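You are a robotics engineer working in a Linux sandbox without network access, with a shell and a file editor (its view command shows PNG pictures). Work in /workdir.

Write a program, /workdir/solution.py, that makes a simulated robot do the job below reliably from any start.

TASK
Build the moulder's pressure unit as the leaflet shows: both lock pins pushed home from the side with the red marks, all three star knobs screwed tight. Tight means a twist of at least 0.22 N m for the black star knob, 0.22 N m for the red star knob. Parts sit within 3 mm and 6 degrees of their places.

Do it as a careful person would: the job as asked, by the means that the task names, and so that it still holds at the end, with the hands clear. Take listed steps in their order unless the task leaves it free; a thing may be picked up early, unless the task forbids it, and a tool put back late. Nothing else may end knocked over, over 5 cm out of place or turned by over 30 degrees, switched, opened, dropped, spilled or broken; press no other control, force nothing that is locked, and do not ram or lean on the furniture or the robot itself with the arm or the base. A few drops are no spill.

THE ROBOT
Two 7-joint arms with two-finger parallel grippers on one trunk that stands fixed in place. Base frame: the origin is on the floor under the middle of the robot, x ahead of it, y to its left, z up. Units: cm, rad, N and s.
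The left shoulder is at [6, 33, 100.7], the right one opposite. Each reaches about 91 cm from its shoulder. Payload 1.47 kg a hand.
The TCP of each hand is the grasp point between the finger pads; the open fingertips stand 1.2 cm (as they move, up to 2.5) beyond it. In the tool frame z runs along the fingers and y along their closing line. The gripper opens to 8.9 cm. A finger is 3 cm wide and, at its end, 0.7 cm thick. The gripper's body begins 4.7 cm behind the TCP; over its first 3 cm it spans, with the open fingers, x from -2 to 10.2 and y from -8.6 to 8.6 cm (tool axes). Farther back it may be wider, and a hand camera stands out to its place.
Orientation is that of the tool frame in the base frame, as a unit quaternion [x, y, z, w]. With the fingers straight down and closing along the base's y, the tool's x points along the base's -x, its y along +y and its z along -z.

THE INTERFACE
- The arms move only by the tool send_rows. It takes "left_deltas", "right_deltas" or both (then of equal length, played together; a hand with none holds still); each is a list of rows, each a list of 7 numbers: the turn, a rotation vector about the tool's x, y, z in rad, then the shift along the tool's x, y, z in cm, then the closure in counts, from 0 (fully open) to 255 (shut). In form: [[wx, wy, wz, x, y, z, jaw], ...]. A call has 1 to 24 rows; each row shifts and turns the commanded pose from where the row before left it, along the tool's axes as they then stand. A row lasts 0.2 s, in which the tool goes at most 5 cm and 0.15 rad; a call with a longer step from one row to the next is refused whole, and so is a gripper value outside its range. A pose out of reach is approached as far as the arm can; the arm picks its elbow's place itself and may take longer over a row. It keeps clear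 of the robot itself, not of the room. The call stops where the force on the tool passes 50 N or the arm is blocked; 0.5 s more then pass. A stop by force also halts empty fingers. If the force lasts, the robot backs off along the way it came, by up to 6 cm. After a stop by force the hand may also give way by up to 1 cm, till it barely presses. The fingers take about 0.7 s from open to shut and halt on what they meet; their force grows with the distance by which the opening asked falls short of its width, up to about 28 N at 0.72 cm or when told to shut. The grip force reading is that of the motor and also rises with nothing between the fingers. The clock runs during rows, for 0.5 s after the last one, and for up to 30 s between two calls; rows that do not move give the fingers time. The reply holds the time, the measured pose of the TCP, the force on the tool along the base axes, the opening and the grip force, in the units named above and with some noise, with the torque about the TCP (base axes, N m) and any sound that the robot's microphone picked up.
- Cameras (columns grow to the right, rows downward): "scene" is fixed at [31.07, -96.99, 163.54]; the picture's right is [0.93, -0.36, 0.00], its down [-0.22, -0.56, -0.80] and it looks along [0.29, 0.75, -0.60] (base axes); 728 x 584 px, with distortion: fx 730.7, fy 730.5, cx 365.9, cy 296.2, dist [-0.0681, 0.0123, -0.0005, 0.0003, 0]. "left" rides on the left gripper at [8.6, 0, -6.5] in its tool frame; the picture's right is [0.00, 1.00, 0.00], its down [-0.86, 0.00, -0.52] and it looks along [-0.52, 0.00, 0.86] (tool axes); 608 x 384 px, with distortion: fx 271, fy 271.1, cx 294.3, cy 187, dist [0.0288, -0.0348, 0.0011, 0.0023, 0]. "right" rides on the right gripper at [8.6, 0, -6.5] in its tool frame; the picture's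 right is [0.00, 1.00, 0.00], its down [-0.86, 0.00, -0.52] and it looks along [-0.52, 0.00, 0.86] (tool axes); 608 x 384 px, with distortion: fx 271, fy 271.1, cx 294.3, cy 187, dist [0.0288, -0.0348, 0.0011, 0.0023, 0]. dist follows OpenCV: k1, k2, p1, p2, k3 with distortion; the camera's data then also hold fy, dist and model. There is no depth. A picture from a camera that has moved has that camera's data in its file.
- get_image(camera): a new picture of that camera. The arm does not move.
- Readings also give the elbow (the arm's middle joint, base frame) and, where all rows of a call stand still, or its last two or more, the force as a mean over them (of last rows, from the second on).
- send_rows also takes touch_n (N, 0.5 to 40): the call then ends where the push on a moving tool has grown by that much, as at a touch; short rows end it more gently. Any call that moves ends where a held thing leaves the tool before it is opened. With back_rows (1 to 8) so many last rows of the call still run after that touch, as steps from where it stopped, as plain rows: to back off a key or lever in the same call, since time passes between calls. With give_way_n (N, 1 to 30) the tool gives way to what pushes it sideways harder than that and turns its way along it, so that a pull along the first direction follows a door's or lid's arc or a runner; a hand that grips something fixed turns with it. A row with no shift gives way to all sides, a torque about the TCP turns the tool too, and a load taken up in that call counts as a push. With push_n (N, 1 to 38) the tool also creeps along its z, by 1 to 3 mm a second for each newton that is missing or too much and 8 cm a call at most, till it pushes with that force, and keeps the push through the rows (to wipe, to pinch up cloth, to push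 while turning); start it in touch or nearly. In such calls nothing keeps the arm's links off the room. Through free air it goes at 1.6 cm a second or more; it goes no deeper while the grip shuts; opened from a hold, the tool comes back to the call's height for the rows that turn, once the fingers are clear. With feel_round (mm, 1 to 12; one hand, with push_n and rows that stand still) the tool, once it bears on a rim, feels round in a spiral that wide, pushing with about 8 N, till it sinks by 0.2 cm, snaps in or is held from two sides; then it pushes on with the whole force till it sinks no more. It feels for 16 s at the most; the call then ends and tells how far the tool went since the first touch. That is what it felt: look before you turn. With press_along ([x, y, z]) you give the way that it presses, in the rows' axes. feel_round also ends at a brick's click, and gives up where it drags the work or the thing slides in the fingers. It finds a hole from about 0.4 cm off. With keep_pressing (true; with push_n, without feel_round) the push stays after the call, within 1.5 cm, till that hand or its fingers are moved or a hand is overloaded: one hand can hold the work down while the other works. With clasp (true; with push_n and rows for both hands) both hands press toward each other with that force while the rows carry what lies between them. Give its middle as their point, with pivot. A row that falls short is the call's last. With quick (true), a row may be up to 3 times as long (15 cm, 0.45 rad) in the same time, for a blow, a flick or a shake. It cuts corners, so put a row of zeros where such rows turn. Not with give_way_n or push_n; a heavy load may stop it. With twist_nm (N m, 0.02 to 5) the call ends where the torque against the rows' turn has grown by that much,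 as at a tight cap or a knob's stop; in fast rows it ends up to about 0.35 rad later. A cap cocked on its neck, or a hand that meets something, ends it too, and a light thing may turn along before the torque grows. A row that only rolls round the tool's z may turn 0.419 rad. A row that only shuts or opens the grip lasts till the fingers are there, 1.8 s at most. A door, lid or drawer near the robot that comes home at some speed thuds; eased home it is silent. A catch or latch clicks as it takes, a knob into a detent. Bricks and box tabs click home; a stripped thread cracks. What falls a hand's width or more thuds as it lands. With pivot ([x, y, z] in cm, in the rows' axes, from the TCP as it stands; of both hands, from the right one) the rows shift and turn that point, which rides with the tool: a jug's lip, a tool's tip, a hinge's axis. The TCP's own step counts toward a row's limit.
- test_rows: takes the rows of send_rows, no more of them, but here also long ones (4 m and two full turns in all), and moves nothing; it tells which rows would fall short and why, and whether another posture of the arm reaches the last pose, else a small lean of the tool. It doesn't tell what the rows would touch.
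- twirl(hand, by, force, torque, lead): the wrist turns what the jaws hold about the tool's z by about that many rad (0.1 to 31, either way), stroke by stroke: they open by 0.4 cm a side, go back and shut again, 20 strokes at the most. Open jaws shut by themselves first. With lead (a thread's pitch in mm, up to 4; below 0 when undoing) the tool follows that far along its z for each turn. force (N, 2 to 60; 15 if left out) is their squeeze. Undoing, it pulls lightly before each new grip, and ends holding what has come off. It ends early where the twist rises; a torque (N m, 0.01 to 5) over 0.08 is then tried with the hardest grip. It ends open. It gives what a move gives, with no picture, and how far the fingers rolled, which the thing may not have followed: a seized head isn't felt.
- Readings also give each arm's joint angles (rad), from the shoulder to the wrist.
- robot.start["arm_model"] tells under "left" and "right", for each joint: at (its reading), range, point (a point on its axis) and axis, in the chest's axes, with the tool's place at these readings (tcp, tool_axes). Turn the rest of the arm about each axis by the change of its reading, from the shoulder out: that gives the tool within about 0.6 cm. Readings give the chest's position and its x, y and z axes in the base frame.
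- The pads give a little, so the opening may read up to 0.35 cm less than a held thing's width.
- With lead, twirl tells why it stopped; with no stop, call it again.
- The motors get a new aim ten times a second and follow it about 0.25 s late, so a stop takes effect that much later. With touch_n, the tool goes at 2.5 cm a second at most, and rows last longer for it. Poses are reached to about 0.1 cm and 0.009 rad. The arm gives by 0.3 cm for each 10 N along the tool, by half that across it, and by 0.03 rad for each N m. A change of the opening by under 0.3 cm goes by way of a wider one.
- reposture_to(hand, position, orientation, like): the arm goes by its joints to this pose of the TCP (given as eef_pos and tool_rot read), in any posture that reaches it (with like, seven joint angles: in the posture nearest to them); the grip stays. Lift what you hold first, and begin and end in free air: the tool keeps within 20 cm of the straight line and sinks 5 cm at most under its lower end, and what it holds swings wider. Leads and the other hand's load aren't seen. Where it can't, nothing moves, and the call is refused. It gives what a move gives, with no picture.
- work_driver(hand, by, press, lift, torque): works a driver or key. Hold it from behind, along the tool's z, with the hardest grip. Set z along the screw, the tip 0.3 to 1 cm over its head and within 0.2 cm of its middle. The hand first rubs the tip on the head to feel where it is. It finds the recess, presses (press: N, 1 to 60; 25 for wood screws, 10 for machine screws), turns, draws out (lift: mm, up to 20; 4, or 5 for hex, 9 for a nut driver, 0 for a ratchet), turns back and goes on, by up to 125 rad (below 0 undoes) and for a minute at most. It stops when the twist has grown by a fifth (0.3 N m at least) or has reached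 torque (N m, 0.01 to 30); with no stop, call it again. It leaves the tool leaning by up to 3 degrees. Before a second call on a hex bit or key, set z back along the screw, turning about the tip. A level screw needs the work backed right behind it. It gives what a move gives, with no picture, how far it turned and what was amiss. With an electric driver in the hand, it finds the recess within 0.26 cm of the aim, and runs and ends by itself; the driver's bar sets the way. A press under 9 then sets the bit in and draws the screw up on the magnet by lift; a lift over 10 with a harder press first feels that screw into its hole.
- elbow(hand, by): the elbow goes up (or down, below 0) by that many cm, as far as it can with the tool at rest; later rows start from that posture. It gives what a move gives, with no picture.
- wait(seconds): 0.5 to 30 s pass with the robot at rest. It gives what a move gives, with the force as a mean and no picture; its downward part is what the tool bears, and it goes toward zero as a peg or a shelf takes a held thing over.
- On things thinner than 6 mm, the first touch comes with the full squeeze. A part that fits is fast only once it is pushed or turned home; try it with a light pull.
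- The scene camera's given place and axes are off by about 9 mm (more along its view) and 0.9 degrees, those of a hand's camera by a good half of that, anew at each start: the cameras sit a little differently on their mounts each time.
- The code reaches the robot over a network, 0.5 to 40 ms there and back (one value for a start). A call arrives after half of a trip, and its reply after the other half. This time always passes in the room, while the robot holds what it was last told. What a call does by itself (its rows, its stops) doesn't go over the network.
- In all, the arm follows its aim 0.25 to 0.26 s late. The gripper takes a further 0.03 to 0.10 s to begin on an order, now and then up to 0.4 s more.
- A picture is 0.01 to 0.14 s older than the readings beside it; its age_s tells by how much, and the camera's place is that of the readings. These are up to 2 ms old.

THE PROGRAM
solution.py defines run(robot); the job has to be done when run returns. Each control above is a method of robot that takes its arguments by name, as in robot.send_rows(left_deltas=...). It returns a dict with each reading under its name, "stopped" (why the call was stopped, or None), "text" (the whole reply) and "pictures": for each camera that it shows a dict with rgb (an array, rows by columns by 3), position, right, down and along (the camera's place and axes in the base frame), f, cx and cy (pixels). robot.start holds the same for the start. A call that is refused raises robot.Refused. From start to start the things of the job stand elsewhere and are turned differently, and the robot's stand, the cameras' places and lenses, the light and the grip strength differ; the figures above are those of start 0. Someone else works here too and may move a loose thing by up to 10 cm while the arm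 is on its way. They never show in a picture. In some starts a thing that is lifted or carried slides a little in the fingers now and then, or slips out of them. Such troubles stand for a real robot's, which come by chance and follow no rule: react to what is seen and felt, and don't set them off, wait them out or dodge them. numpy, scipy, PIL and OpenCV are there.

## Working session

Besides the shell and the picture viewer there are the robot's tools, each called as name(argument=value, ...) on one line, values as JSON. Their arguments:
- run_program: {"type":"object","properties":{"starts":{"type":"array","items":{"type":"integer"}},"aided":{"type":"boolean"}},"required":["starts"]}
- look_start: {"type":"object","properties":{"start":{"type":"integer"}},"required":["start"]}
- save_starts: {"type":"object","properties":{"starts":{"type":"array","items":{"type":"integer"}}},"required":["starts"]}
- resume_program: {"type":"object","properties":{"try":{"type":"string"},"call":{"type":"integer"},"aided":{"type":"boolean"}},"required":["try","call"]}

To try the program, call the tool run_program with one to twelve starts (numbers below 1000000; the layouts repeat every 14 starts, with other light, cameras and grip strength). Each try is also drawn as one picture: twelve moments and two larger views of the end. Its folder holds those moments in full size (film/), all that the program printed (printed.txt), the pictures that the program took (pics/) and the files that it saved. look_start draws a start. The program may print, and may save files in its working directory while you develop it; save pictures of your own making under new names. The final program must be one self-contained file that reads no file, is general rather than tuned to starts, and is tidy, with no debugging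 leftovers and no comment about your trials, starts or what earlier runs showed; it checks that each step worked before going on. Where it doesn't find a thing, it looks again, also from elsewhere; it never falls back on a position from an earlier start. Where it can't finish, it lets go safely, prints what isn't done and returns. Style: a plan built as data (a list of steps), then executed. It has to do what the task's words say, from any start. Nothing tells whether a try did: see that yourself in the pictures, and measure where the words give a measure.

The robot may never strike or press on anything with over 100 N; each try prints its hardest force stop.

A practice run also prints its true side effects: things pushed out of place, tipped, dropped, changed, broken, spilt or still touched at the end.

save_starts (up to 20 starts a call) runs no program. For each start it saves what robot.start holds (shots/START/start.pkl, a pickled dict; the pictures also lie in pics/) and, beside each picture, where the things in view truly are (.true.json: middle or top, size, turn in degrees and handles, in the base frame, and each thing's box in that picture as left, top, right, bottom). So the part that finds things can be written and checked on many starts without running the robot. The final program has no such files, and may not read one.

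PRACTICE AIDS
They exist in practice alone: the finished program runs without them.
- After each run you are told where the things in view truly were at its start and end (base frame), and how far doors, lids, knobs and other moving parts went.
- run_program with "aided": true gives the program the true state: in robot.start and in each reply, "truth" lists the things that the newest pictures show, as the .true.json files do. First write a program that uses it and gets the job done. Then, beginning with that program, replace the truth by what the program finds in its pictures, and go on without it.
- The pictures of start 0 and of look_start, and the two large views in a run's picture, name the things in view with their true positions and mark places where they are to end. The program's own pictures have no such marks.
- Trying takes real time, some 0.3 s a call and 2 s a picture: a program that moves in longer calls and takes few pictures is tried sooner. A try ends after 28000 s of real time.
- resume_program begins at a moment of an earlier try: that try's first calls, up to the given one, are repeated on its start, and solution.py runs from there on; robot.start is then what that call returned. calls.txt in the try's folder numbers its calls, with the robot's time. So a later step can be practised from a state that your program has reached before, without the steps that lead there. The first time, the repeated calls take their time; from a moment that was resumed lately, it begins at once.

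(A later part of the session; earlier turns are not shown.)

```bash
cd /workdir && ls && wc -l src/*
```

```text
build.py
pics
runs
shots
solution.py
src
start0
tmp
  106 src/a_geom.py
  135 src/b_shape.py
  186 src/c_parts.py
  219 src/d_arm.py
  277 src/e_vision.py
  250 src/f_scene.py
  303 src/g_planner.py
  439 src/h_job.py
 1915 total
```

```bash
cd /workdir && cat src/g_planner.py
```

```text
# ---------------------------------------------------------------- choosing grips and paths

RELEASE_GAP, STAND_OFF = 1.0, 6.0
HANDY, LEAST_ROOM = 4.0, 0.35
STROKE = 5.2


@dataclass
class Grips:
    """Ways to hold a part across one width: tool poses in the part's frame, and what speaks against each.
    The fingers come to the part opened by gap."""
    width: float
    poses: np.ndarray
    costs: np.ndarray
    gap: float = 1.8


def grips(width, closing, centres, depths, alongs=(0,), rolls=(0,), spins=(0,), cost=0.0):
    """All leans of the fingers round some points of a part; deep, centred and square grips cost least."""
    poses, costs = [], []
    for spin, centre, roll, tilt, depth, along in itertools.product(spins, centres, rolls, range(-180, 180, 10), depths, alongs):
        lean = turn(Z, spin) @ frame(centre, -Z, closing) @ turn(X, roll) @ turn(Y, tilt)
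        poses.append(lean @ shift(along, 0, depth - tip_reach(width)))
        costs.append(cost + 0.5 * (1 - depth / depths[0]) + 0.4 * along ** 2 + abs(roll) / 15 + 0.1 * np.hypot(*centre[:2]))
    return Grips(width, np.array(poses), np.array(costs))


def bar_grips(offsets, most_strain):
    """The bar may lie at the edge of reach, so the fingers may be rolled round it and bite with their corners.
    It swings unless they bear on enough of it, near its middle."""
    poses, costs = [], []
    for x, roll, tilt, bite in itertools.product(offsets, range(-21, 22, 3), range(-50, 51, 10), (1.4, 1.0, 0.8, 0.6, 0.45)):
        (sin_roll, sin_tilt), (cos_roll, cos_tilt) = np.abs(np.sin(np.radians([roll, tilt]))), np.cos(np.radians([roll, tilt]))
        strain = (abs(x) + 0.5) * max(sin_tilt * cos_tilt / bite, 1 / 3)
        if strain < most_strain:
            sink = (bite - 0.5 + 1.65 * sin_roll) / cos_roll - 1.5 * sin_tilt
            lean = frame((x, 0, 0.5), -Z, Y) @ turn(X, roll) @ shift(np.clip(tilt / 25, -1, 1), 0, sink) @ turn(Y, tilt)
            poses.append(lean @ shift(z=-tip_reach(3.3)))
            costs.append(0.6 / bite - 0.6 + 1.2 * strain + abs(roll) / 30 + 2.5 * (roll != 0))
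    return Grips(3.3, np.array(poses), np.array(costs), 1.1)


@functools.cache
def grips_for(kind):
    aside = (0, -0.7, 0.7, -1.1, 1.1)
    if kind is UPRIGHT:
        return [grips(width, closing, [(0, 0, 6.0)], (1.3, 0.6), aside[:3]) for width, closing in ((1.8, X), (2.6, Y))]
    if kind is PIN:
        return [grips(1.4, Y, [(0, 0, 0.6)], (0.9, 0.6, 0.35), aside)]
    if kind is GUIDE:
        return [grips(1.6, X, [(0, y, 1.6) for y in (0, -2, 2, -3, 3, -4, 4)], (1.2, 0.7, 0.3), rolls=(0, -10, 10))]
    if kind is PLATE:
        return [grips(2.37, Y, [(0, 0, 3.0)], (0.9, 0.5, 0.2), aside[:3], spins=range(0, 180, 15))]
    if kind is SLEEVE:
        return [grips(1.8, Y, [(0, 0, 1.5)], (1.0, 0.6, 0.3), aside)]
    if kind is BAR:
        return [bar_grips((0, -1, 1, -2, 2), 1.3)]
    if kind is WASHER:
        return [grips(2.6, Y, [(0, 0, 0.25)], (0.6, 0.35, 0.15, 0.03), aside)]
    return [grips(4.15, Y, [(0, 0, 2.0)], (1.2, 0.7, 0.4), (0, -0.5, 0.5)),
            grips(2.0, Y, [(0, 0, 0.6)], (0.7, 0.4), aside[1:], cost=0.5)]


@functools.cache
def pushes():
    """Tool poses, in a pin's frame, in which the shut fingers touch its head from behind."""
    fingers, head = finger_shape(0.1), PIN.skin[PIN.skin[:, 2] < PIN_HEAD]
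    poses, costs = [], []
    for tilt, depth in itertools.product((*range(-150, -80, 10), *range(90, 160, 10)), (0.6, 0.3, 0.0, -0.4)):
        T = shift(x=-np.sign(tilt) * depth, z=-10) @ frame((0, 0, 0), -Z, Y) @ turn(Y, tilt) @ shift(z=-tip_reach(0))
        back = inverse(T)
        entry = min(fingers.entry(apply(back, point), apply(back, point - Z)[None]).min() for point in head)
        if np.isfinite(entry):
            poses.append(shift(z=entry) @ T)
            costs.append(0.4 * (0.6 - depth) + (abs(tilt) - 90) / 60)
    return Grips(0.1, np.array(poses), np.array(costs))


@functools.cache
def hand_points(opening, corners_only=False):
    """Points on the hand, and the room that each should keep: the more, the farther from the fingertips, and most
    before the lens."""
    shapes = (finger_shape(opening), 0.6), (housing_shape(), 1.2)
    signs = np.array([[1, 1, 1], [1, -1, 1], [-1, 1, 1], [-1, -1, 1]])
    points = np.vstack([(s.centres[~s.round, None] + s.halves[~s.round, None] * signs).reshape(-1, 3) if corners_only
                        else s.skin(spacing) for s, spacing in shapes])
    wanted = np.interp(-points[:, 2], [-1, 0, 4.7, 12, 24], [0.45, 0.5, 1.2, 1.5, 3.0])
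    return np.vstack([points, apply(CAMERA, 0.5 * Z)]), np.append(wanted, 6.0)


def backed(tool, distance):
    return tool @ shift(z=-distance)


def cheapest(rough, exact, most=60):
    """The cost and result of the best choice; exact(index) gives both, and a cost no lower than the rough one."""
    best = np.inf, None
    for index in np.argsort(rough)[:most]:
        if rough[index] >= best[0]:
            break
        best = min(best, exact(index), key=lambda choice: choice[0])
    return best


@dataclass
class Carry:
    """How an arm takes a part (grip: the tool in the part's frame) and how its tool stands when the part is home."""
    cost: float
    arm: Arm
    part: Body
    grips: Grips
    grip: np.ndarray
    goal: np.ndarray


class Planner:
    def __init__(self, scene):
        self.scene = scene

    def room(self, tools, opening, skip=None, load=None, extra=0.0):
        """The least room round the hand and its load at the tool poses, as a share of what they should keep."""
        points, wanted = hand_points(round(opening, 1))
        if load is not None:
            points = np.vstack([points, apply(load.local, load.kind.skin)])
            wanted = np.pad(wanted, (0, len(load.kind.skin)), constant_values=0.1)
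        return (self.scene.distance(apply_each(np.reshape(tools, (-1, 4, 4)), points), skip) / (wanted + extra)).min()

    def awkwardness(self, arm, tools, width, gap):
        """What speaks against each tool pose: its lean, the arm's stretch, and things near the hand."""
        flat = tools.reshape(-1, 4, 4)
        lift, roll = np.degrees(np.arcsin(flat[:, 2, :2].clip(-1, 1))).T
        spare = arm.spare_reach(flat)
        wrist = angle_between(np.cross(Z, flat[:, :3, 1]), (flat[:, :3, 3] - arm.shoulder) * [1, 1, 0])
        costs = ((lift - 20) / 35) ** 2 + (roll / 25) ** 2 + (np.maximum(4 - spare, 0) / 4) ** 2 + (wrist / 160) ** 4
        possible = np.flatnonzero((flat[:, 2, 2] < -0.3) & (spare > 0.5) & (np.abs(roll) < 40))
        points, wanted = hand_points(round(width + gap, 1), True)
        points = apply_each(flat[possible], points + (tip_reach(width) - tip_reach(width + gap)) * Z)
        room = (self.scene.distance(points) / wanted).min(1)
        result = np.full(len(flat), np.inf)
        result[possible] = costs[possible] + np.where(room < LEAST_ROOM, np.inf, np.maximum(0, 1 - room))
        result[possible] += 0.15 * self.scene.behind_board(points).max(1)
        return result.reshape(tools.shape[:-2])

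    def best_pose(self, arm, tools, rough, width, gap, path, part=None):
        """The cost and index of the best tool pose that the arm reaches, and can come to or leave along a path of
        shifts with the fingers at width, and along its z with the fingers opened by gap."""
        def exact(index):
            tool = tools[index]
            holding = [moved(tool, offset) for offset in (np.zeros(3), *path)]
            leaving = [backed(tool, share * STAND_OFF) for share in (0, 0.25, 0.6, 1)]
            room = self.room(leaving, width + gap)
            works = room > LEAST_ROOM and self.room(holding, width, part) > 0 and arm.solve([tool, holding[-1], leaving[-1]])[1].all()
            return rough[index] + 0.6 * max(0, 0.9 - room) if works else np.inf, index

        return cheapest(rough, exact, 6)

    def seat_poses(self, seat):
        """The poses in which a part is let go at a seat, and shifts back from there along its way."""
        place, way = self.scene.locate(seat)
        return place @ seat.kind.alike, [-share * (seat.depth + 1 - seat.short) * way for share in (0.5, 1)]

    def carry(self, arms, part, seat, holds=None):
        """The best way to bring a part to a seat in one grip, or None."""
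        (homes, path), lift, found = self.seat_poses(seat), [2 * Z], []
        for arm, choices in itertools.product(arms, holds or grips_for(part.kind)):
            picks, places = part.pose_in() @ part.kind.alike @ choices.poses[:, None], homes @ choices.poses[:, None]
            pick_costs = self.awkwardness(arm, picks, choices.width, choices.gap)
            usable = np.isfinite(pick_costs).any(1)
            place_costs = np.full(places.shape[:2], np.inf)
            place_costs[usable] = self.awkwardness(arm, places[usable], choices.width, RELEASE_GAP)

            def exact(g):
                place_cost, j = self.best_pose(arm, places[g], place_costs[g], choices.width, RELEASE_GAP, path)
                if j is not None:
                    pick_cost, i = self.best_pose(arm, picks[g], pick_costs[g], choices.width, choices.gap, lift, part)
                    if i is not None:
                        cost = choices.costs[g] + pick_cost + place_cost
                        return cost, Carry(cost, arm, part, choices, part.kind.alike[i] @ choices.poses[g], places[g, j])
                return np.inf, None

            found.append(cheapest(choices.costs + pick_costs.min(1) + place_costs.min(1), exact))
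        return min(found, key=lambda choice: choice[0])[1]

    def drag(self, arms, bar):
        """The best way to draw the bar along its rests by the leading end, or None."""
        place, found = inverse(self.scene.board.local) @ bar.local, []
        for side in (-1, 1):
            stop = Seat(BAR, BOARD, BAR.nearest_like(shift(4.0 * side, -0.8) @ BAR.holders[0], place), 0)
            carry = self.carry(arms, bar, stop, [bar_grips((-10, 10), 8)])
            if carry and 1 < gap(bar.local @ carry.grip, carry.goal)[0] < 5 and gap(bar.local @ carry.grip, carry.goal)[1] < 10:
                found.append(carry)
        return min(found, key=lambda carry: carry.cost, default=None)

    def goal(self, arm, seat):
        """The best tool pose in which the part in the hand is at a seat, or None."""
        homes, path = self.seat_poses(seat)
        tools = homes @ inverse(arm.held.local)
        rough = self.awkwardness(arm, tools, arm.held_width, RELEASE_GAP)
        index = self.best_pose(arm, tools, rough, arm.held_width, RELEASE_GAP, path)[1]
        return None if index is None else tools[index]

    def push(self, arms, pin, seat):
        """The best way to push a pin home with shut fingers, or None."""
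        home, way = pin.parent.pose_in() @ seat.home, self.scene.locate(seat)[1]
        choices, found = pushes(), []
        path = [-back * way for back in (1.5, seat.short + 1.5)]
        tools = (home @ PIN.alike @ choices.poses[:, None]).reshape(-1, 4, 4)
        self.scene.bodies.remove(pin)
        for arm in arms:
            rough = self.awkwardness(arm, tools, choices.width, 0) + np.repeat(choices.costs, len(PIN.alike))
            for _ in range(8):
                cost, index = self.best_pose(arm, tools, rough, choices.width, 0, path)
                if index is not None:
                    found.append(Carry(cost, arm, pin, choices, inverse(home) @ tools[index], tools[index]))
                    break
                rough[np.argsort(rough)[:6]] = np.inf
        self.scene.bodies.append(pin)
        return min(found, key=lambda carry: carry.cost, default=None)

    def over_knob(self, arms, centre):
        """The arm and tool pose, as upright as can be, from which a knob's star can be turned far."""
        for tilt in range(0, 19, 3):
            tools = [backed(leaning(centre, arm.bearing(centre), tilt), tip_reach(4.15) - 1.0) for arm in arms]
            spare = [arm.spare_reach(np.array([tool, backed(tool, STAND_OFF)])).min() for arm, tool in zip(arms, tools)]
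            if max(spare) > 0.7:
                return arms[np.argmax(spare)], tools[np.argmax(spare)] @ turn(Z, -np.degrees(STROKE / 2))
        raise Trouble("the knob is out of reach")

    def free_seats(self, arms, part):
        """Seats on the board with room for the part and a hand: a list for each way of lying and spot, the handiest first."""
        kind, board = part.kind, self.scene.board.local
        skins = {body: apply(inverse(board) @ body.pose_in(), body.kind.skin) for body in self.scene.bodies if body is not part}
        things = KDTree(np.vstack([*skins.values(), BOARD.skin[BOARD.skin[:, 2] > 0]])[:, :2])
        spots = np.stack(np.meshgrid(np.arange(-36, 37, 2.0), np.arange(-12, 13, 2.0), [0]), -1).reshape(-1, 3)
        places, by_bed = apply(board, spots), KDTree(skins[self.scene.one(BED)]).query(spots)[0]
        stretch = np.abs([np.linalg.norm((places - arm.shoulder)[:, :2], axis=1) - 62 for arm in arms])
        rough = 0.2 * stretch.min(0) + 0.1 * stretch.max(0) + np.maximum(0, 9 - by_bed) + 0.05 * np.linalg.norm(places - part.pose_in()[:3, 3], axis=1)
        for rest in kind.rests:
            lays = np.array([turn(Z, yaw) @ kind.lying(rest) for yaw in range(0, rest[2], 45)])
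            outlines = spots[:, None, None, :2] + apply_each(lays, spread_out(kind.skin, 40))[..., :2]
            free = things.query(outlines)[0].min(2)
            costs = rough[:, None] + np.where(free > 1, 3 * np.maximum(0, 4 - free), np.inf)
            for _ in range(4):
                best = costs.min(1).argmin()
                yield [Seat(kind, BOARD, moved(lay, spots[best]), 0, lean=lean)
                       for lay in lays[costs[best] < costs[best].min() + 5] for lean in kind.leans]
                costs[np.linalg.norm(spots - spots[best], axis=1) < 8] = np.inf

    def stopovers(self, arms, part):
        """Seats on the board to which the part can be carried, with the carries; the handiest first."""
        for stops in self.free_seats(arms, part):
            legs = [(stop, carry) for stop in stops if (carry := self.carry(arms, part, stop))]
            yield from sorted(legs, key=lambda leg: leg[1].cost)

    def next_leg(self, arms, parts, seat):
        """The seat to which one of the parts goes next, its own or a stopover, and the carry; or None."""
        direct = min(filter(None, (self.carry(arms, part, seat) for part in parts)), key=lambda carry: carry.cost, default=None)
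        if direct and direct.cost < HANDY:
            return seat, direct
        part = direct.part if direct else parts[0]
        lay, legs = part.local, [(direct.cost - 1.5, (seat, direct))] if direct else []
        for stop, carry in itertools.islice(self.stopovers(arms, part), 16):
            part.local = self.scene.board.local @ stop.home
            onward = self.carry(arms, part, seat)
            part.local = lay
            legs.append((onward.cost if onward else np.inf, (stop, carry)))
            if legs[-1][0] < HANDY - 1:
                break
        return min(legs, key=lambda leg: leg[0])[1] if legs else None

    def raised(self, arm, tool, rise, like=None):
        """A reachable pose so far above the tool, drawn back as far as is needed; and its joint angles."""
        inward = unit((arm.shoulder - tool[:3, 3]) * [1, 1, 0])
        tools = np.array([moved(tool, rise * Z + back * inward) for back in np.linspace(0, 0.8 * rise, 7)])
        joints, reached = arm.solve(tools, like)
        depth = self.scene.behind_board(apply_each(tools, hand_points(FULL_OPENING, True)[0])).max(1)
        index = np.argmin(np.where(reached, depth + 0.01 * np.arange(7), np.inf))
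        return (tools[index], joints[index]) if reached.any() else None

    def route(self, arm, target):
        """A pose to rise to, and a pose with its joint angles to swing to from there, above the target."""
        rises = (0, 3, 6, 10, 14, 19)
        starts = [self.raised(arm, arm.aim, rise, arm.joints) for rise in rises]
        ends = [self.raised(arm, target, rise) for rise in rises]
        floor = BOARD_TOP + (3.0 if arm.held else 7.0)
        for a, b in sorted(itertools.product(range(len(rises)), repeat=2), key=sum):
            if starts[a] and ends[b]:
                path = arm.forward(np.linspace(starts[a][1], ends[b][1], 30))[0]
                low = apply_each(path, hand_points(round(arm.opening, 1), True)[0])[..., 2].min()
                if low > floor and all(self.room(part, arm.opening, load=arm.held, extra=1.8) > 1 for part in (path[[0, -1]], path)):
                    return starts[a][0], *ends[b]
        raise Trouble(f"the {arm.side} arm has no free path")

    def viewpoints(self, arm, point):
        """Tool poses from which the camera sees a point from different sides."""
        found = []
        for bearing, tilt in ((0, 12), (-65, 35), (65, 35), (0, 52), (-35, 48), (35, 48)):
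            lean = leaning((0, 0, 0), arm.bearing(point) + bearing, tilt)
            camera = lean @ CAMERA
            tools = np.array([moved(lean, point - distance * camera[:3, 2] - camera[:3, 3]) for distance in (27, 29, 32)])
            found += [tool for tool in tools[arm.solve(tools)[1]] if self.room(tool, FULL_OPENING, extra=2.0) > 1][:1]
        return found
```

```bash
cd /workdir && cat src/h_job.py
```

```text
# ---------------------------------------------------------------- the work

SURVEY_Y = {"left": (42, 14), "right": (-30, -6)}
SNUG, TIGHT = 0.12, 0.32
KNOB_OPEN, KNOB_LIGHT = 5.4, 3.95
TRIES = 5
PECKS = [(0, 0), (0, 0), *(radius * heading(angle)[:2] for radius in (0.15, 0.3) for angle in (0, 180, 60, 240, 120, 300))]


class Job:
    def __init__(self, robot):
        link = Link(robot)
        self.arms = [Arm(link, side) for side in ("left", "right")]
        self.scene = Scene()
        self.planner = Planner(self.scene)
        self.seated, self.last_seen = {}, {}

    # Getting about

    def nearest_first(self, point):
        return sorted(self.arms, key=lambda arm: np.linalg.norm(arm.shoulder - point))

    def go(self, arm, target):
        distance, angle = gap(arm.aim, target)
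        if distance > 2.5 or angle > 15:
            top, over, joints = self.planner.route(arm, target)
            if gap(arm.aim, top)[0] > 0.1:
                arm.move(top, pace=1.5)
            arm.swing(over, joints)
        if max(gap(arm.aim, target)) > 0.02 and arm.creep(target, pace=1.0):
            raise Trouble(f"the {arm.side} hand met something on its way")

    def park(self, arm):
        if gap(arm.aim, arm.rest)[0] > 3:
            self.go(arm, arm.rest)

    def travel(self, arm, target):
        for other in self.arms:
            if other is not arm:
                self.park(other)
        self.go(arm, target)

    # Looking

    def view_from(self, arm, tool):
        self.travel(arm, tool)
        return arm.look()

    def survey(self, arm):
        """Views of the arm's half of the table."""
        outer, inner = SURVEY_Y[arm.side]
        arm.set_opening(FULL_OPENING)
        for x, y, tilt in ((57, outer, 35), (57, inner, 35), (68, inner, 45), (68, outer, 45)):
            lean = leaning((0, 0, 0), 0, tilt)
            yield self.view_from(arm, moved(lean, (x, y, 107) - (lean @ CAMERA)[:3, 3]))

    def views_of(self, arm, point, count):
        """Views of a point from different sides."""
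        for tool in self.planner.viewpoints(arm, point)[:count]:
            yield self.view_from(arm, tool)

    def take_stock(self):
        """Find the bed, how the cameras sit, the board and the parts."""
        scene, overview, close, pad = self.scene, [], [], None
        scene.bodies.clear()
        for arm in self.arms:
            arm.camera.local = CAMERA
            overview += self.survey(arm)
            pad = pad or scene.find_pad(overview)
            close += self.views_of(arm, pad.local[:3, 3] + BED_TOP * Z, 4)
        scene.bodies.append(scene.calibrate(overview + close, pad))
        scene.find_board(overview)
        scene.add_parts(overview)

    def lose(self, part):
        self.scene.bodies.remove(part)
        self.seated = {seat: other for seat, other in self.seated.items() if other is not part}
        self.last_seen[part.kind] = part.pose_in()[:3, 3]

    def look_for(self, seat):
        """Find a missing part: round where it was last seen, then all over the table. It may be in its seat."""
        kind, host = seat.kind, self.scene.one(seat.host)
        spot = np.r_[self.last_seen.get(kind, host.pose_in()[:3, 3])[:2], BOARD_TOP + 1]
        arms = self.nearest_first(spot)
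        arms[0].set_opening(FULL_OPENING)
        views, found, rating = [], None, 0
        for more in (self.views_of(arms[0], spot, 3), *map(self.survey, arms)):
            views += more
            in_seat = [host.pose_in() @ seat.drawn_out(out) for out in np.arange(0, seat.depth, 0.8)]
            found, rating = self.scene.search(kind, views, expected=in_seat, favour=0)
            if rating > SURE:
                break
        if rating < LIKELY:
            raise Trouble(f"a {kind.name} is nowhere to be seen")
        self.scene.bodies.append(found)
        out = seat.standing_out(inverse(host.pose_in()) @ found.local)
        if out is not None and out < seat.stays + SEATED:
            self.seated[seat] = found
            found.attach(host)

    def refind(self, part, view):
        """Fit a lying part to a close view; it may have been moved."""
        self.lose(part)
        area = part.local[:2, 3:] + np.array([-14, 14])
        found, rating = self.scene.search(part.kind, [view], area, [part.local])
        if rating < LIKELY:
            raise Trouble(f"the {part.kind.name} is not where it was")
        part.local = found.local
        self.scene.bodies.append(part)

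    def sight_unit(self, arm):
        view = arm.look()
        if self.scene.track_unit(view) < 0.3:
            self.scene.find_unit(list(self.views_of(arm, self.scene.one(BED).local[:3, 3], 3)))
            raise Trouble("the unit had to be found anew")
        return view

    def inspect(self, arm, seat, out):
        """Measure from pictures how far the part in a seat, thought to stand out by so much, does so."""
        part, measured = self.seated[seat], None
        part.local = expected = part.kind.nearest_like(seat.drawn_out(out), part.local)
        point = apply(part.pose_in(), part.kind.shape.centres[0])
        others = sorted(self.planner.viewpoints(arm, point), key=lambda tool: -self.scene.showing(part, (tool @ CAMERA)[:3, 3]))
        for tool in [arm.aim] * (gap(arm.aim, part.pose_in())[0] < 18) + others[:3]:
            self.travel(arm, tool)
            view = self.sight_unit(arm)
            part.local = expected
            found = seat.standing_out(part.local) if self.scene.track_placed(view, part) > 0.4 else None
            part.local = expected = part.kind.nearest_like(expected, part.local)
            measured = measured if found is None else found
            if found is not None and abs(found - out) < SEATED:
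                self.scene.track_unit(view)
                return found
        if measured is None:
            self.lose(part)
            raise Trouble(f"the {part.kind.name} is not seen in its place")
        part.local = moved(expected, (out - measured) * seat.way)
        return measured

    # Handling

    def pick(self, carry):
        """Take hold of a part; returns False if it turns out to lie otherwise than planned."""
        arm, part, kind, planned = carry.arm, carry.part, carry.part.kind, carry.part.local
        arm.set_opening(carry.grips.width + carry.grips.gap)
        self.refind(part, self.view_from(arm, backed(planned @ carry.grip, STAND_OFF)))
        distance, angle = kind.misfit(part.local, planned)
        if distance > 0.6 or angle > 8:
            return False
        target = kind.nearest_like(part.local, planned) @ carry.grip
        arm.creep(backed(target, 3), pace=1.0) or arm.creep(backed(target, 2), target)
        if gap(arm.tool, target)[0] > 0.35:
            raise Trouble(f"the fingers met something by the {kind.name}")
        arm.set_opening(0)
        if abs(arm.opening - carry.grips.width) > 0.4:
            raise Trouble(f"the fingers missed the {kind.name}")
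        slid = (inverse(arm.tool) @ target)[:3, 3] * [1, 0, 1]
        part.parent, part.local = arm, moved(inverse(target) @ part.local, slid)
        arm.held, arm.held_width = part, arm.opening
        return True

    def check_hold(self, arm):
        if abs(arm.opening - arm.held_width) > 0.5:
            raise Trouble(f"the {arm.held.kind.name} slipped from the fingers")

    def line_up(self, arm, seat, goal, doubtful):
        """Hold the part before its seat, and correct the goal from pictures till they agree with it."""
        part = arm.held
        for _ in range(5):
            self.travel(arm, moved(goal, -(seat.depth - seat.short + 1.2) * self.scene.locate(seat)[1]))
            self.check_hold(arm)
            self.scene.track_held(arm.look() if seat.host is BOARD else self.sight_unit(arm), part, doubtful)
            home = part.kind.nearest_like(self.scene.locate(seat)[0], goal @ part.local)
            distance, angle = gap(goal @ part.local, home)
            goal = home @ inverse(part.local)
            if distance < 0.3 and angle < 2:
                return goal
            if distance > 1 or angle > 6:
                goal = self.planner.goal(arm, seat)
            if goal is None:
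                break
        raise Trouble(f"the {part.kind.name} cannot be lined up as it is held")

    def press_in(self, arm, seat, goal):
        """Bring the part in by touch; returns whether it went in, and draws it back if not."""
        way, depth = self.scene.locate(seat)[1], seat.depth - seat.short
        beyond = 0.0 if seat.short else 0.4

        def left():
            return (goal - arm.tool)[:3, 3] @ way

        if not arm.creep(moved(goal, -(depth + 0.5) * way), touch=4):
            arm.creep(moved(goal, -(depth + 0.2) * way), moved(goal, beyond * way), pace=0.25, touch=4)
        if seat.host is not BOARD and left() > 0.2:
            arm.creep(moved(arm.tool, 0.6 * way), pace=0.1, touch=8)
            if 0.2 < left() < depth - 0.5:
                arm.creep(moved(arm.tool, (left() + beyond) * way), pace=0.2, touch=10)
        self.check_hold(arm)
        if seat.host is BOARD or left() < 0.3:
            return True
        arm.move(moved(arm.tool, (left() - depth - 1.2) * way), pace=0.5)
        return False

    def release(self, arm):
        part, arm.held = arm.held, None
        part.attach(None)
        arm.set_opening(arm.held_width + RELEASE_GAP)
        arm.move(backed(arm.aim, 1.5), backed(arm.aim, STAND_OFF), pace=1.5)
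        return part

    def deliver(self, arm, seat, goal):
        """Put the part in the hand into a seat and let go."""
        for number, (ahead, aside) in enumerate(PECKS):
            goal = self.line_up(arm, seat, goal, doubtful=number == 3)
            across = frame((0, 0, 0), self.scene.locate(seat)[1], goal[:3, 1])
            if self.press_in(arm, seat, moved(goal, apply(across, (ahead, aside, 0)))):
                part = self.release(arm)
                if seat.lean:
                    part.local = part.kind.nearest_like(self.scene.board.local @ seat.home, part.local)
                return part
        self.set_aside(arm)
        raise Trouble(f"the {seat.kind.name} does not go in")

    def set_aside(self, arm):
        """Lay what the hand holds on a free spot, or else on what is under it."""
        for stop in itertools.chain.from_iterable(self.planner.free_seats([arm], arm.held)):
            goal = self.planner.goal(arm, stop)
            if goal is not None:
                return self.deliver(arm, stop, goal)
        arm.creep(moved(arm.tool, (TABLE_TOP - arm.tool[2, 3]) * Z), touch=4)
        return self.lose(self.release(arm))

    def take_up(self, carry):
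        taken = self.pick(carry)
        if taken:
            carry.arm.move(moved(carry.arm.aim, 2 * Z), pace=0.5)
        return taken

    def drag_bar(self, bar):
        """Draw the bar along its rests, to where its middle can be held."""
        carry = self.planner.drag(self.arms, bar)
        if carry is None:
            raise Trouble("the bar is out of reach")
        planned = bar.local @ carry.grip
        if self.pick(carry):
            carry.arm.creep(moved(carry.arm.tool, (carry.goal - planned)[:3, 3] * [1, 1, 0]), pace=0.3)
            self.release(carry.arm)

    def prepare(self, seat):
        """Have a part lie so that one carry brings it to the seat; returns that carry, or None if it is there."""
        kind, scene = seat.kind, self.scene
        for _ in range(8):
            for arm in self.arms:
                if arm.held:
                    self.set_aside(arm)
            if not scene.loose(kind) or kind in self.last_seen and sum(body.kind is kind for body in scene.bodies) < kind.count:
                self.look_for(seat)
            if seat in self.seated:
                return None
            stop, carry = self.planner.next_leg(self.arms, scene.loose(kind), seat) or (None, None)
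            if stop is seat:
                return carry
            if stop is None and kind is BAR:
                self.drag_bar(scene.one(BAR))
            elif stop is None:
                break
            elif self.take_up(carry):
                self.deliver(carry.arm, stop, carry.goal)
        raise Trouble(f"there is no way to bring the {kind.name} to its place")

    def fetch(self, seat):
        """Get a part for the seat into a hand; returns the arm and its goal, or None if a part is there."""
        for arm in self.arms:
            if arm.held and arm.held.kind is seat.kind and (goal := self.planner.goal(arm, seat)) is not None:
                return arm, goal
        for _ in range(4):
            carry = self.prepare(seat)
            if carry is None or self.take_up(carry):
                return carry and (carry.arm, carry.goal)
        raise Trouble(f"the {seat.kind.name} does not lie as it seemed to")

    # The steps

    def fit_part(self, seat):
        fetched = None if seat in self.seated else self.fetch(seat)
        if fetched:
            arm, goal = fetched
            part = self.seated[seat] = self.deliver(arm, seat, goal)
            part.attach(self.scene.one(seat.host))
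            if self.inspect(arm, seat, seat.stays) > seat.stays + SEATED and seat.kind is not PIN:
                self.lose(part)
                raise Trouble(f"the {part.kind.name} is stuck on its way")

    def push_pin(self, seat, push):
        arm, back = push.arm, max(seat.standing_out(self.seated[seat].local) or 0, 0) + 1.0
        arm.set_opening(0)
        self.travel(arm, backed(moved(push.goal, -back * self.scene.locate(seat)[1]), STAND_OFF))
        self.sight_unit(arm)
        goal, way = self.scene.one(BED).local @ seat.home @ push.grip, self.scene.locate(seat)[1]
        if arm.creep(moved(goal, -back * way), pace=1.0):
            raise Trouble("the fingers met something by the pin")
        arm.creep(moved(goal, -0.5 * way), touch=8) or arm.creep(moved(goal, 0.5 * way), pace=0.15, touch=8)
        clear = moved(arm.tool, -way)
        arm.move(clear, backed(clear, STAND_OFF), pace=1.5)

    def lock(self, seat):
        """Put a pin in, and push it with shut fingers till it is seen to be home."""
        self.fit_part(seat)
        pin = self.seated[seat]
        out = seat.standing_out(pin.local)
        if out is None or out < SEATED:
            out = self.inspect(self.nearest_first(pin.pose_in()[:3, 3])[0], seat, 0)
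        for _ in range(2):
            if out > SEATED / 2 and (push := self.planner.push(self.arms, pin, seat)):
                self.push_pin(seat, push)
                out = self.inspect(push.arm, seat, 0)
        if out > SEATED:
            raise Trouble("the pin is not home")

    def run_down(self, arm, start, thread):
        """Turn a knob with light strokes down so much thread, till it is snug."""
        sunk, advance = 0.0, PITCH * STROKE / (2 * np.pi)
        for _ in range(12):
            arm.set_opening(KNOB_LIGHT)
            snug = arm.roll(STROKE, 0.4, advance, twist_nm=SNUG)
            sunk = min(sunk + advance, thread)
            arm.set_opening(KNOB_OPEN)
            arm.roll_back(moved(start, -sunk * Z))
            if snug:
                return

    def tighten(self, arm):
        """Turn a knob in small steps with a hard grip till it resists enough; returns whether it did."""
        free = arm.twist()
        arm.set_opening(0)
        twist = 0.0
        for _ in range(40):
            arm.roll(0.05 if twist > 0.15 else 0.1, 0.03)
            twist = arm.twist() - free
            if twist > TIGHT:
                break
        arm.set_opening(KNOB_OPEN)
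        return twist > TIGHT

    def fasten(self, seat):
        """Put a knob on its stud and screw it tight."""
        self.fit_part(seat)
        knob = self.seated[seat]
        arm, start = self.planner.over_knob(self.arms, apply(knob.pose_in(), 2 * Z))
        arm.set_opening(KNOB_OPEN)
        self.travel(arm, backed(start, STAND_OFF))
        before = knob.pose_in()
        self.sight_unit(arm)
        start = moved(start, (knob.pose_in() - before)[:3, 3])
        if arm.creep(backed(start, 2.5), pace=1.0) or arm.creep(backed(start, 2.0), start):
            raise Trouble("the fingers met something by the knob")
        self.run_down(arm, start, KNOB_THREAD + min(seat.standing_out(knob.local) or 0, 0))
        tight = self.tighten(arm)
        arm.move(backed(arm.aim, STAND_OFF), pace=1.5)
        if self.inspect(arm, seat, -KNOB_THREAD) > SEATED - KNOB_THREAD or not tight:
            raise Trouble(f"the {knob.kind.name} is not tight")

    def recover(self):
        """After trouble: note what has left the fingers, and draw empty hands back."""
        self.arms[0].link.call("wait", seconds=1.0)
        for arm in self.arms:
            if arm.held and abs(arm.opening - arm.held_width) > 0.5:
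                self.lose(arm.held)
                arm.held = None
            if not arm.held and self.planner.room(arm.tool, arm.opening, extra=2.0) < 1:
                arm.set_opening(min(arm.opening + RELEASE_GAP, FULL_OPENING))
                arm.follow(backed(arm.aim, STAND_OFF), pace=1.0)

    def attempt(self, step):
        for number in range(TRIES):
            try:
                if number:
                    self.recover()
                step.action(self, *step.arguments)
                return True
            except Trouble as trouble:
                print(f"{step.name}: {trouble}")
        return False

    def withdraw(self):
        for arm in self.arms:
            try:
                self.recover()
                if arm.held:
                    self.set_aside(arm)
                self.park(arm)
            except Trouble as trouble:
                print(f"The {arm.side} hand is not clear: {trouble}")


# ---------------------------------------------------------------- the plan


@dataclass
class Step:
    name: str
    action: object
    arguments: tuple = ()


def steps(name, action, seats):
    return [Step(name if len(seats) == 1 else f"{name} {number + 1}", action, (seat,)) for number, seat in enumerate(seats)]


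ENDS = (SOCKET_X, -SOCKET_X)
STUD_ABOVE_BAR = UPRIGHT_TOP - SHOULDER
PIN_SEATS = [Seat(PIN, BED, shift(x, -SOCKET_FACE - PIN_HEAD, PIN_HEIGHT) @ turn(X, -90), PIN_LENGTH - PIN_HEAD, 1.7, Y) for x in ENDS]
BAR_SEAT = Seat(BAR, BED, shift(z=BED_TOP + SHOULDER), STUD_ABOVE_BAR)
PLAN = [
    Step("look over the table", Job.take_stock),
    Step("lay the bridge bar ready", Job.prepare, (BAR_SEAT,)),
    *steps("stand upright", Job.fit_part, [Seat(UPRIGHT, BED, shift(x, 0, BED_TOP), SOCKET_TOP - BED_TOP) for x in ENDS]),
    *steps("push in lock pin", Job.lock, PIN_SEATS),
    *steps("put on side guide", Job.fit_part, [Seat(GUIDE, BED, shift(x, 0, BED_TOP), DOWEL_TOP - BED_TOP) for x in (DOWEL_X, -DOWEL_X)]),
    *steps("lay in the pressure plate", Job.fit_part, [Seat(PLATE, BED, shift(z=PLATE_HEIGHT), 0.6)]),
    *steps("put on the gap sleeve", Job.fit_part, [Seat(SLEEVE, PLATE, shift(z=BOSS_TOP), PLATE_TOP - BOSS_TOP)]),
    *steps("put on the bridge bar", Job.fit_part, [BAR_SEAT]),
    *steps("put on washer", Job.fit_part, [Seat(WASHER, BAR, shift(x, 0, BAR_THICKNESS), STUD_ABOVE_BAR - BAR_THICKNESS, 0.5) for x in ENDS]),
    *steps("screw on black star knob", Job.fasten, [Seat(BLACK_KNOB, BAR, shift(x, 0, STUD_ABOVE_BAR - KNOB_LEAD_IN), KNOB_LEAD_IN) for x in ENDS]),
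    *steps("screw on the red star knob", Job.fasten, [Seat(RED_KNOB, BAR, shift(z=BAR_THICKNESS + KNOB_THREAD), KNOB_LEAD_IN)]),
    *steps("check lock pin", Job.lock, PIN_SEATS),
]


def run(robot):
    job = Job(robot)
    for number, step in enumerate(PLAN):
        if not job.attempt(step):
            print("Not done:", "; ".join(later.name for later in PLAN[number:]))
            break
    else:
        print("The pressure unit is built.")
    job.withdraw()
```

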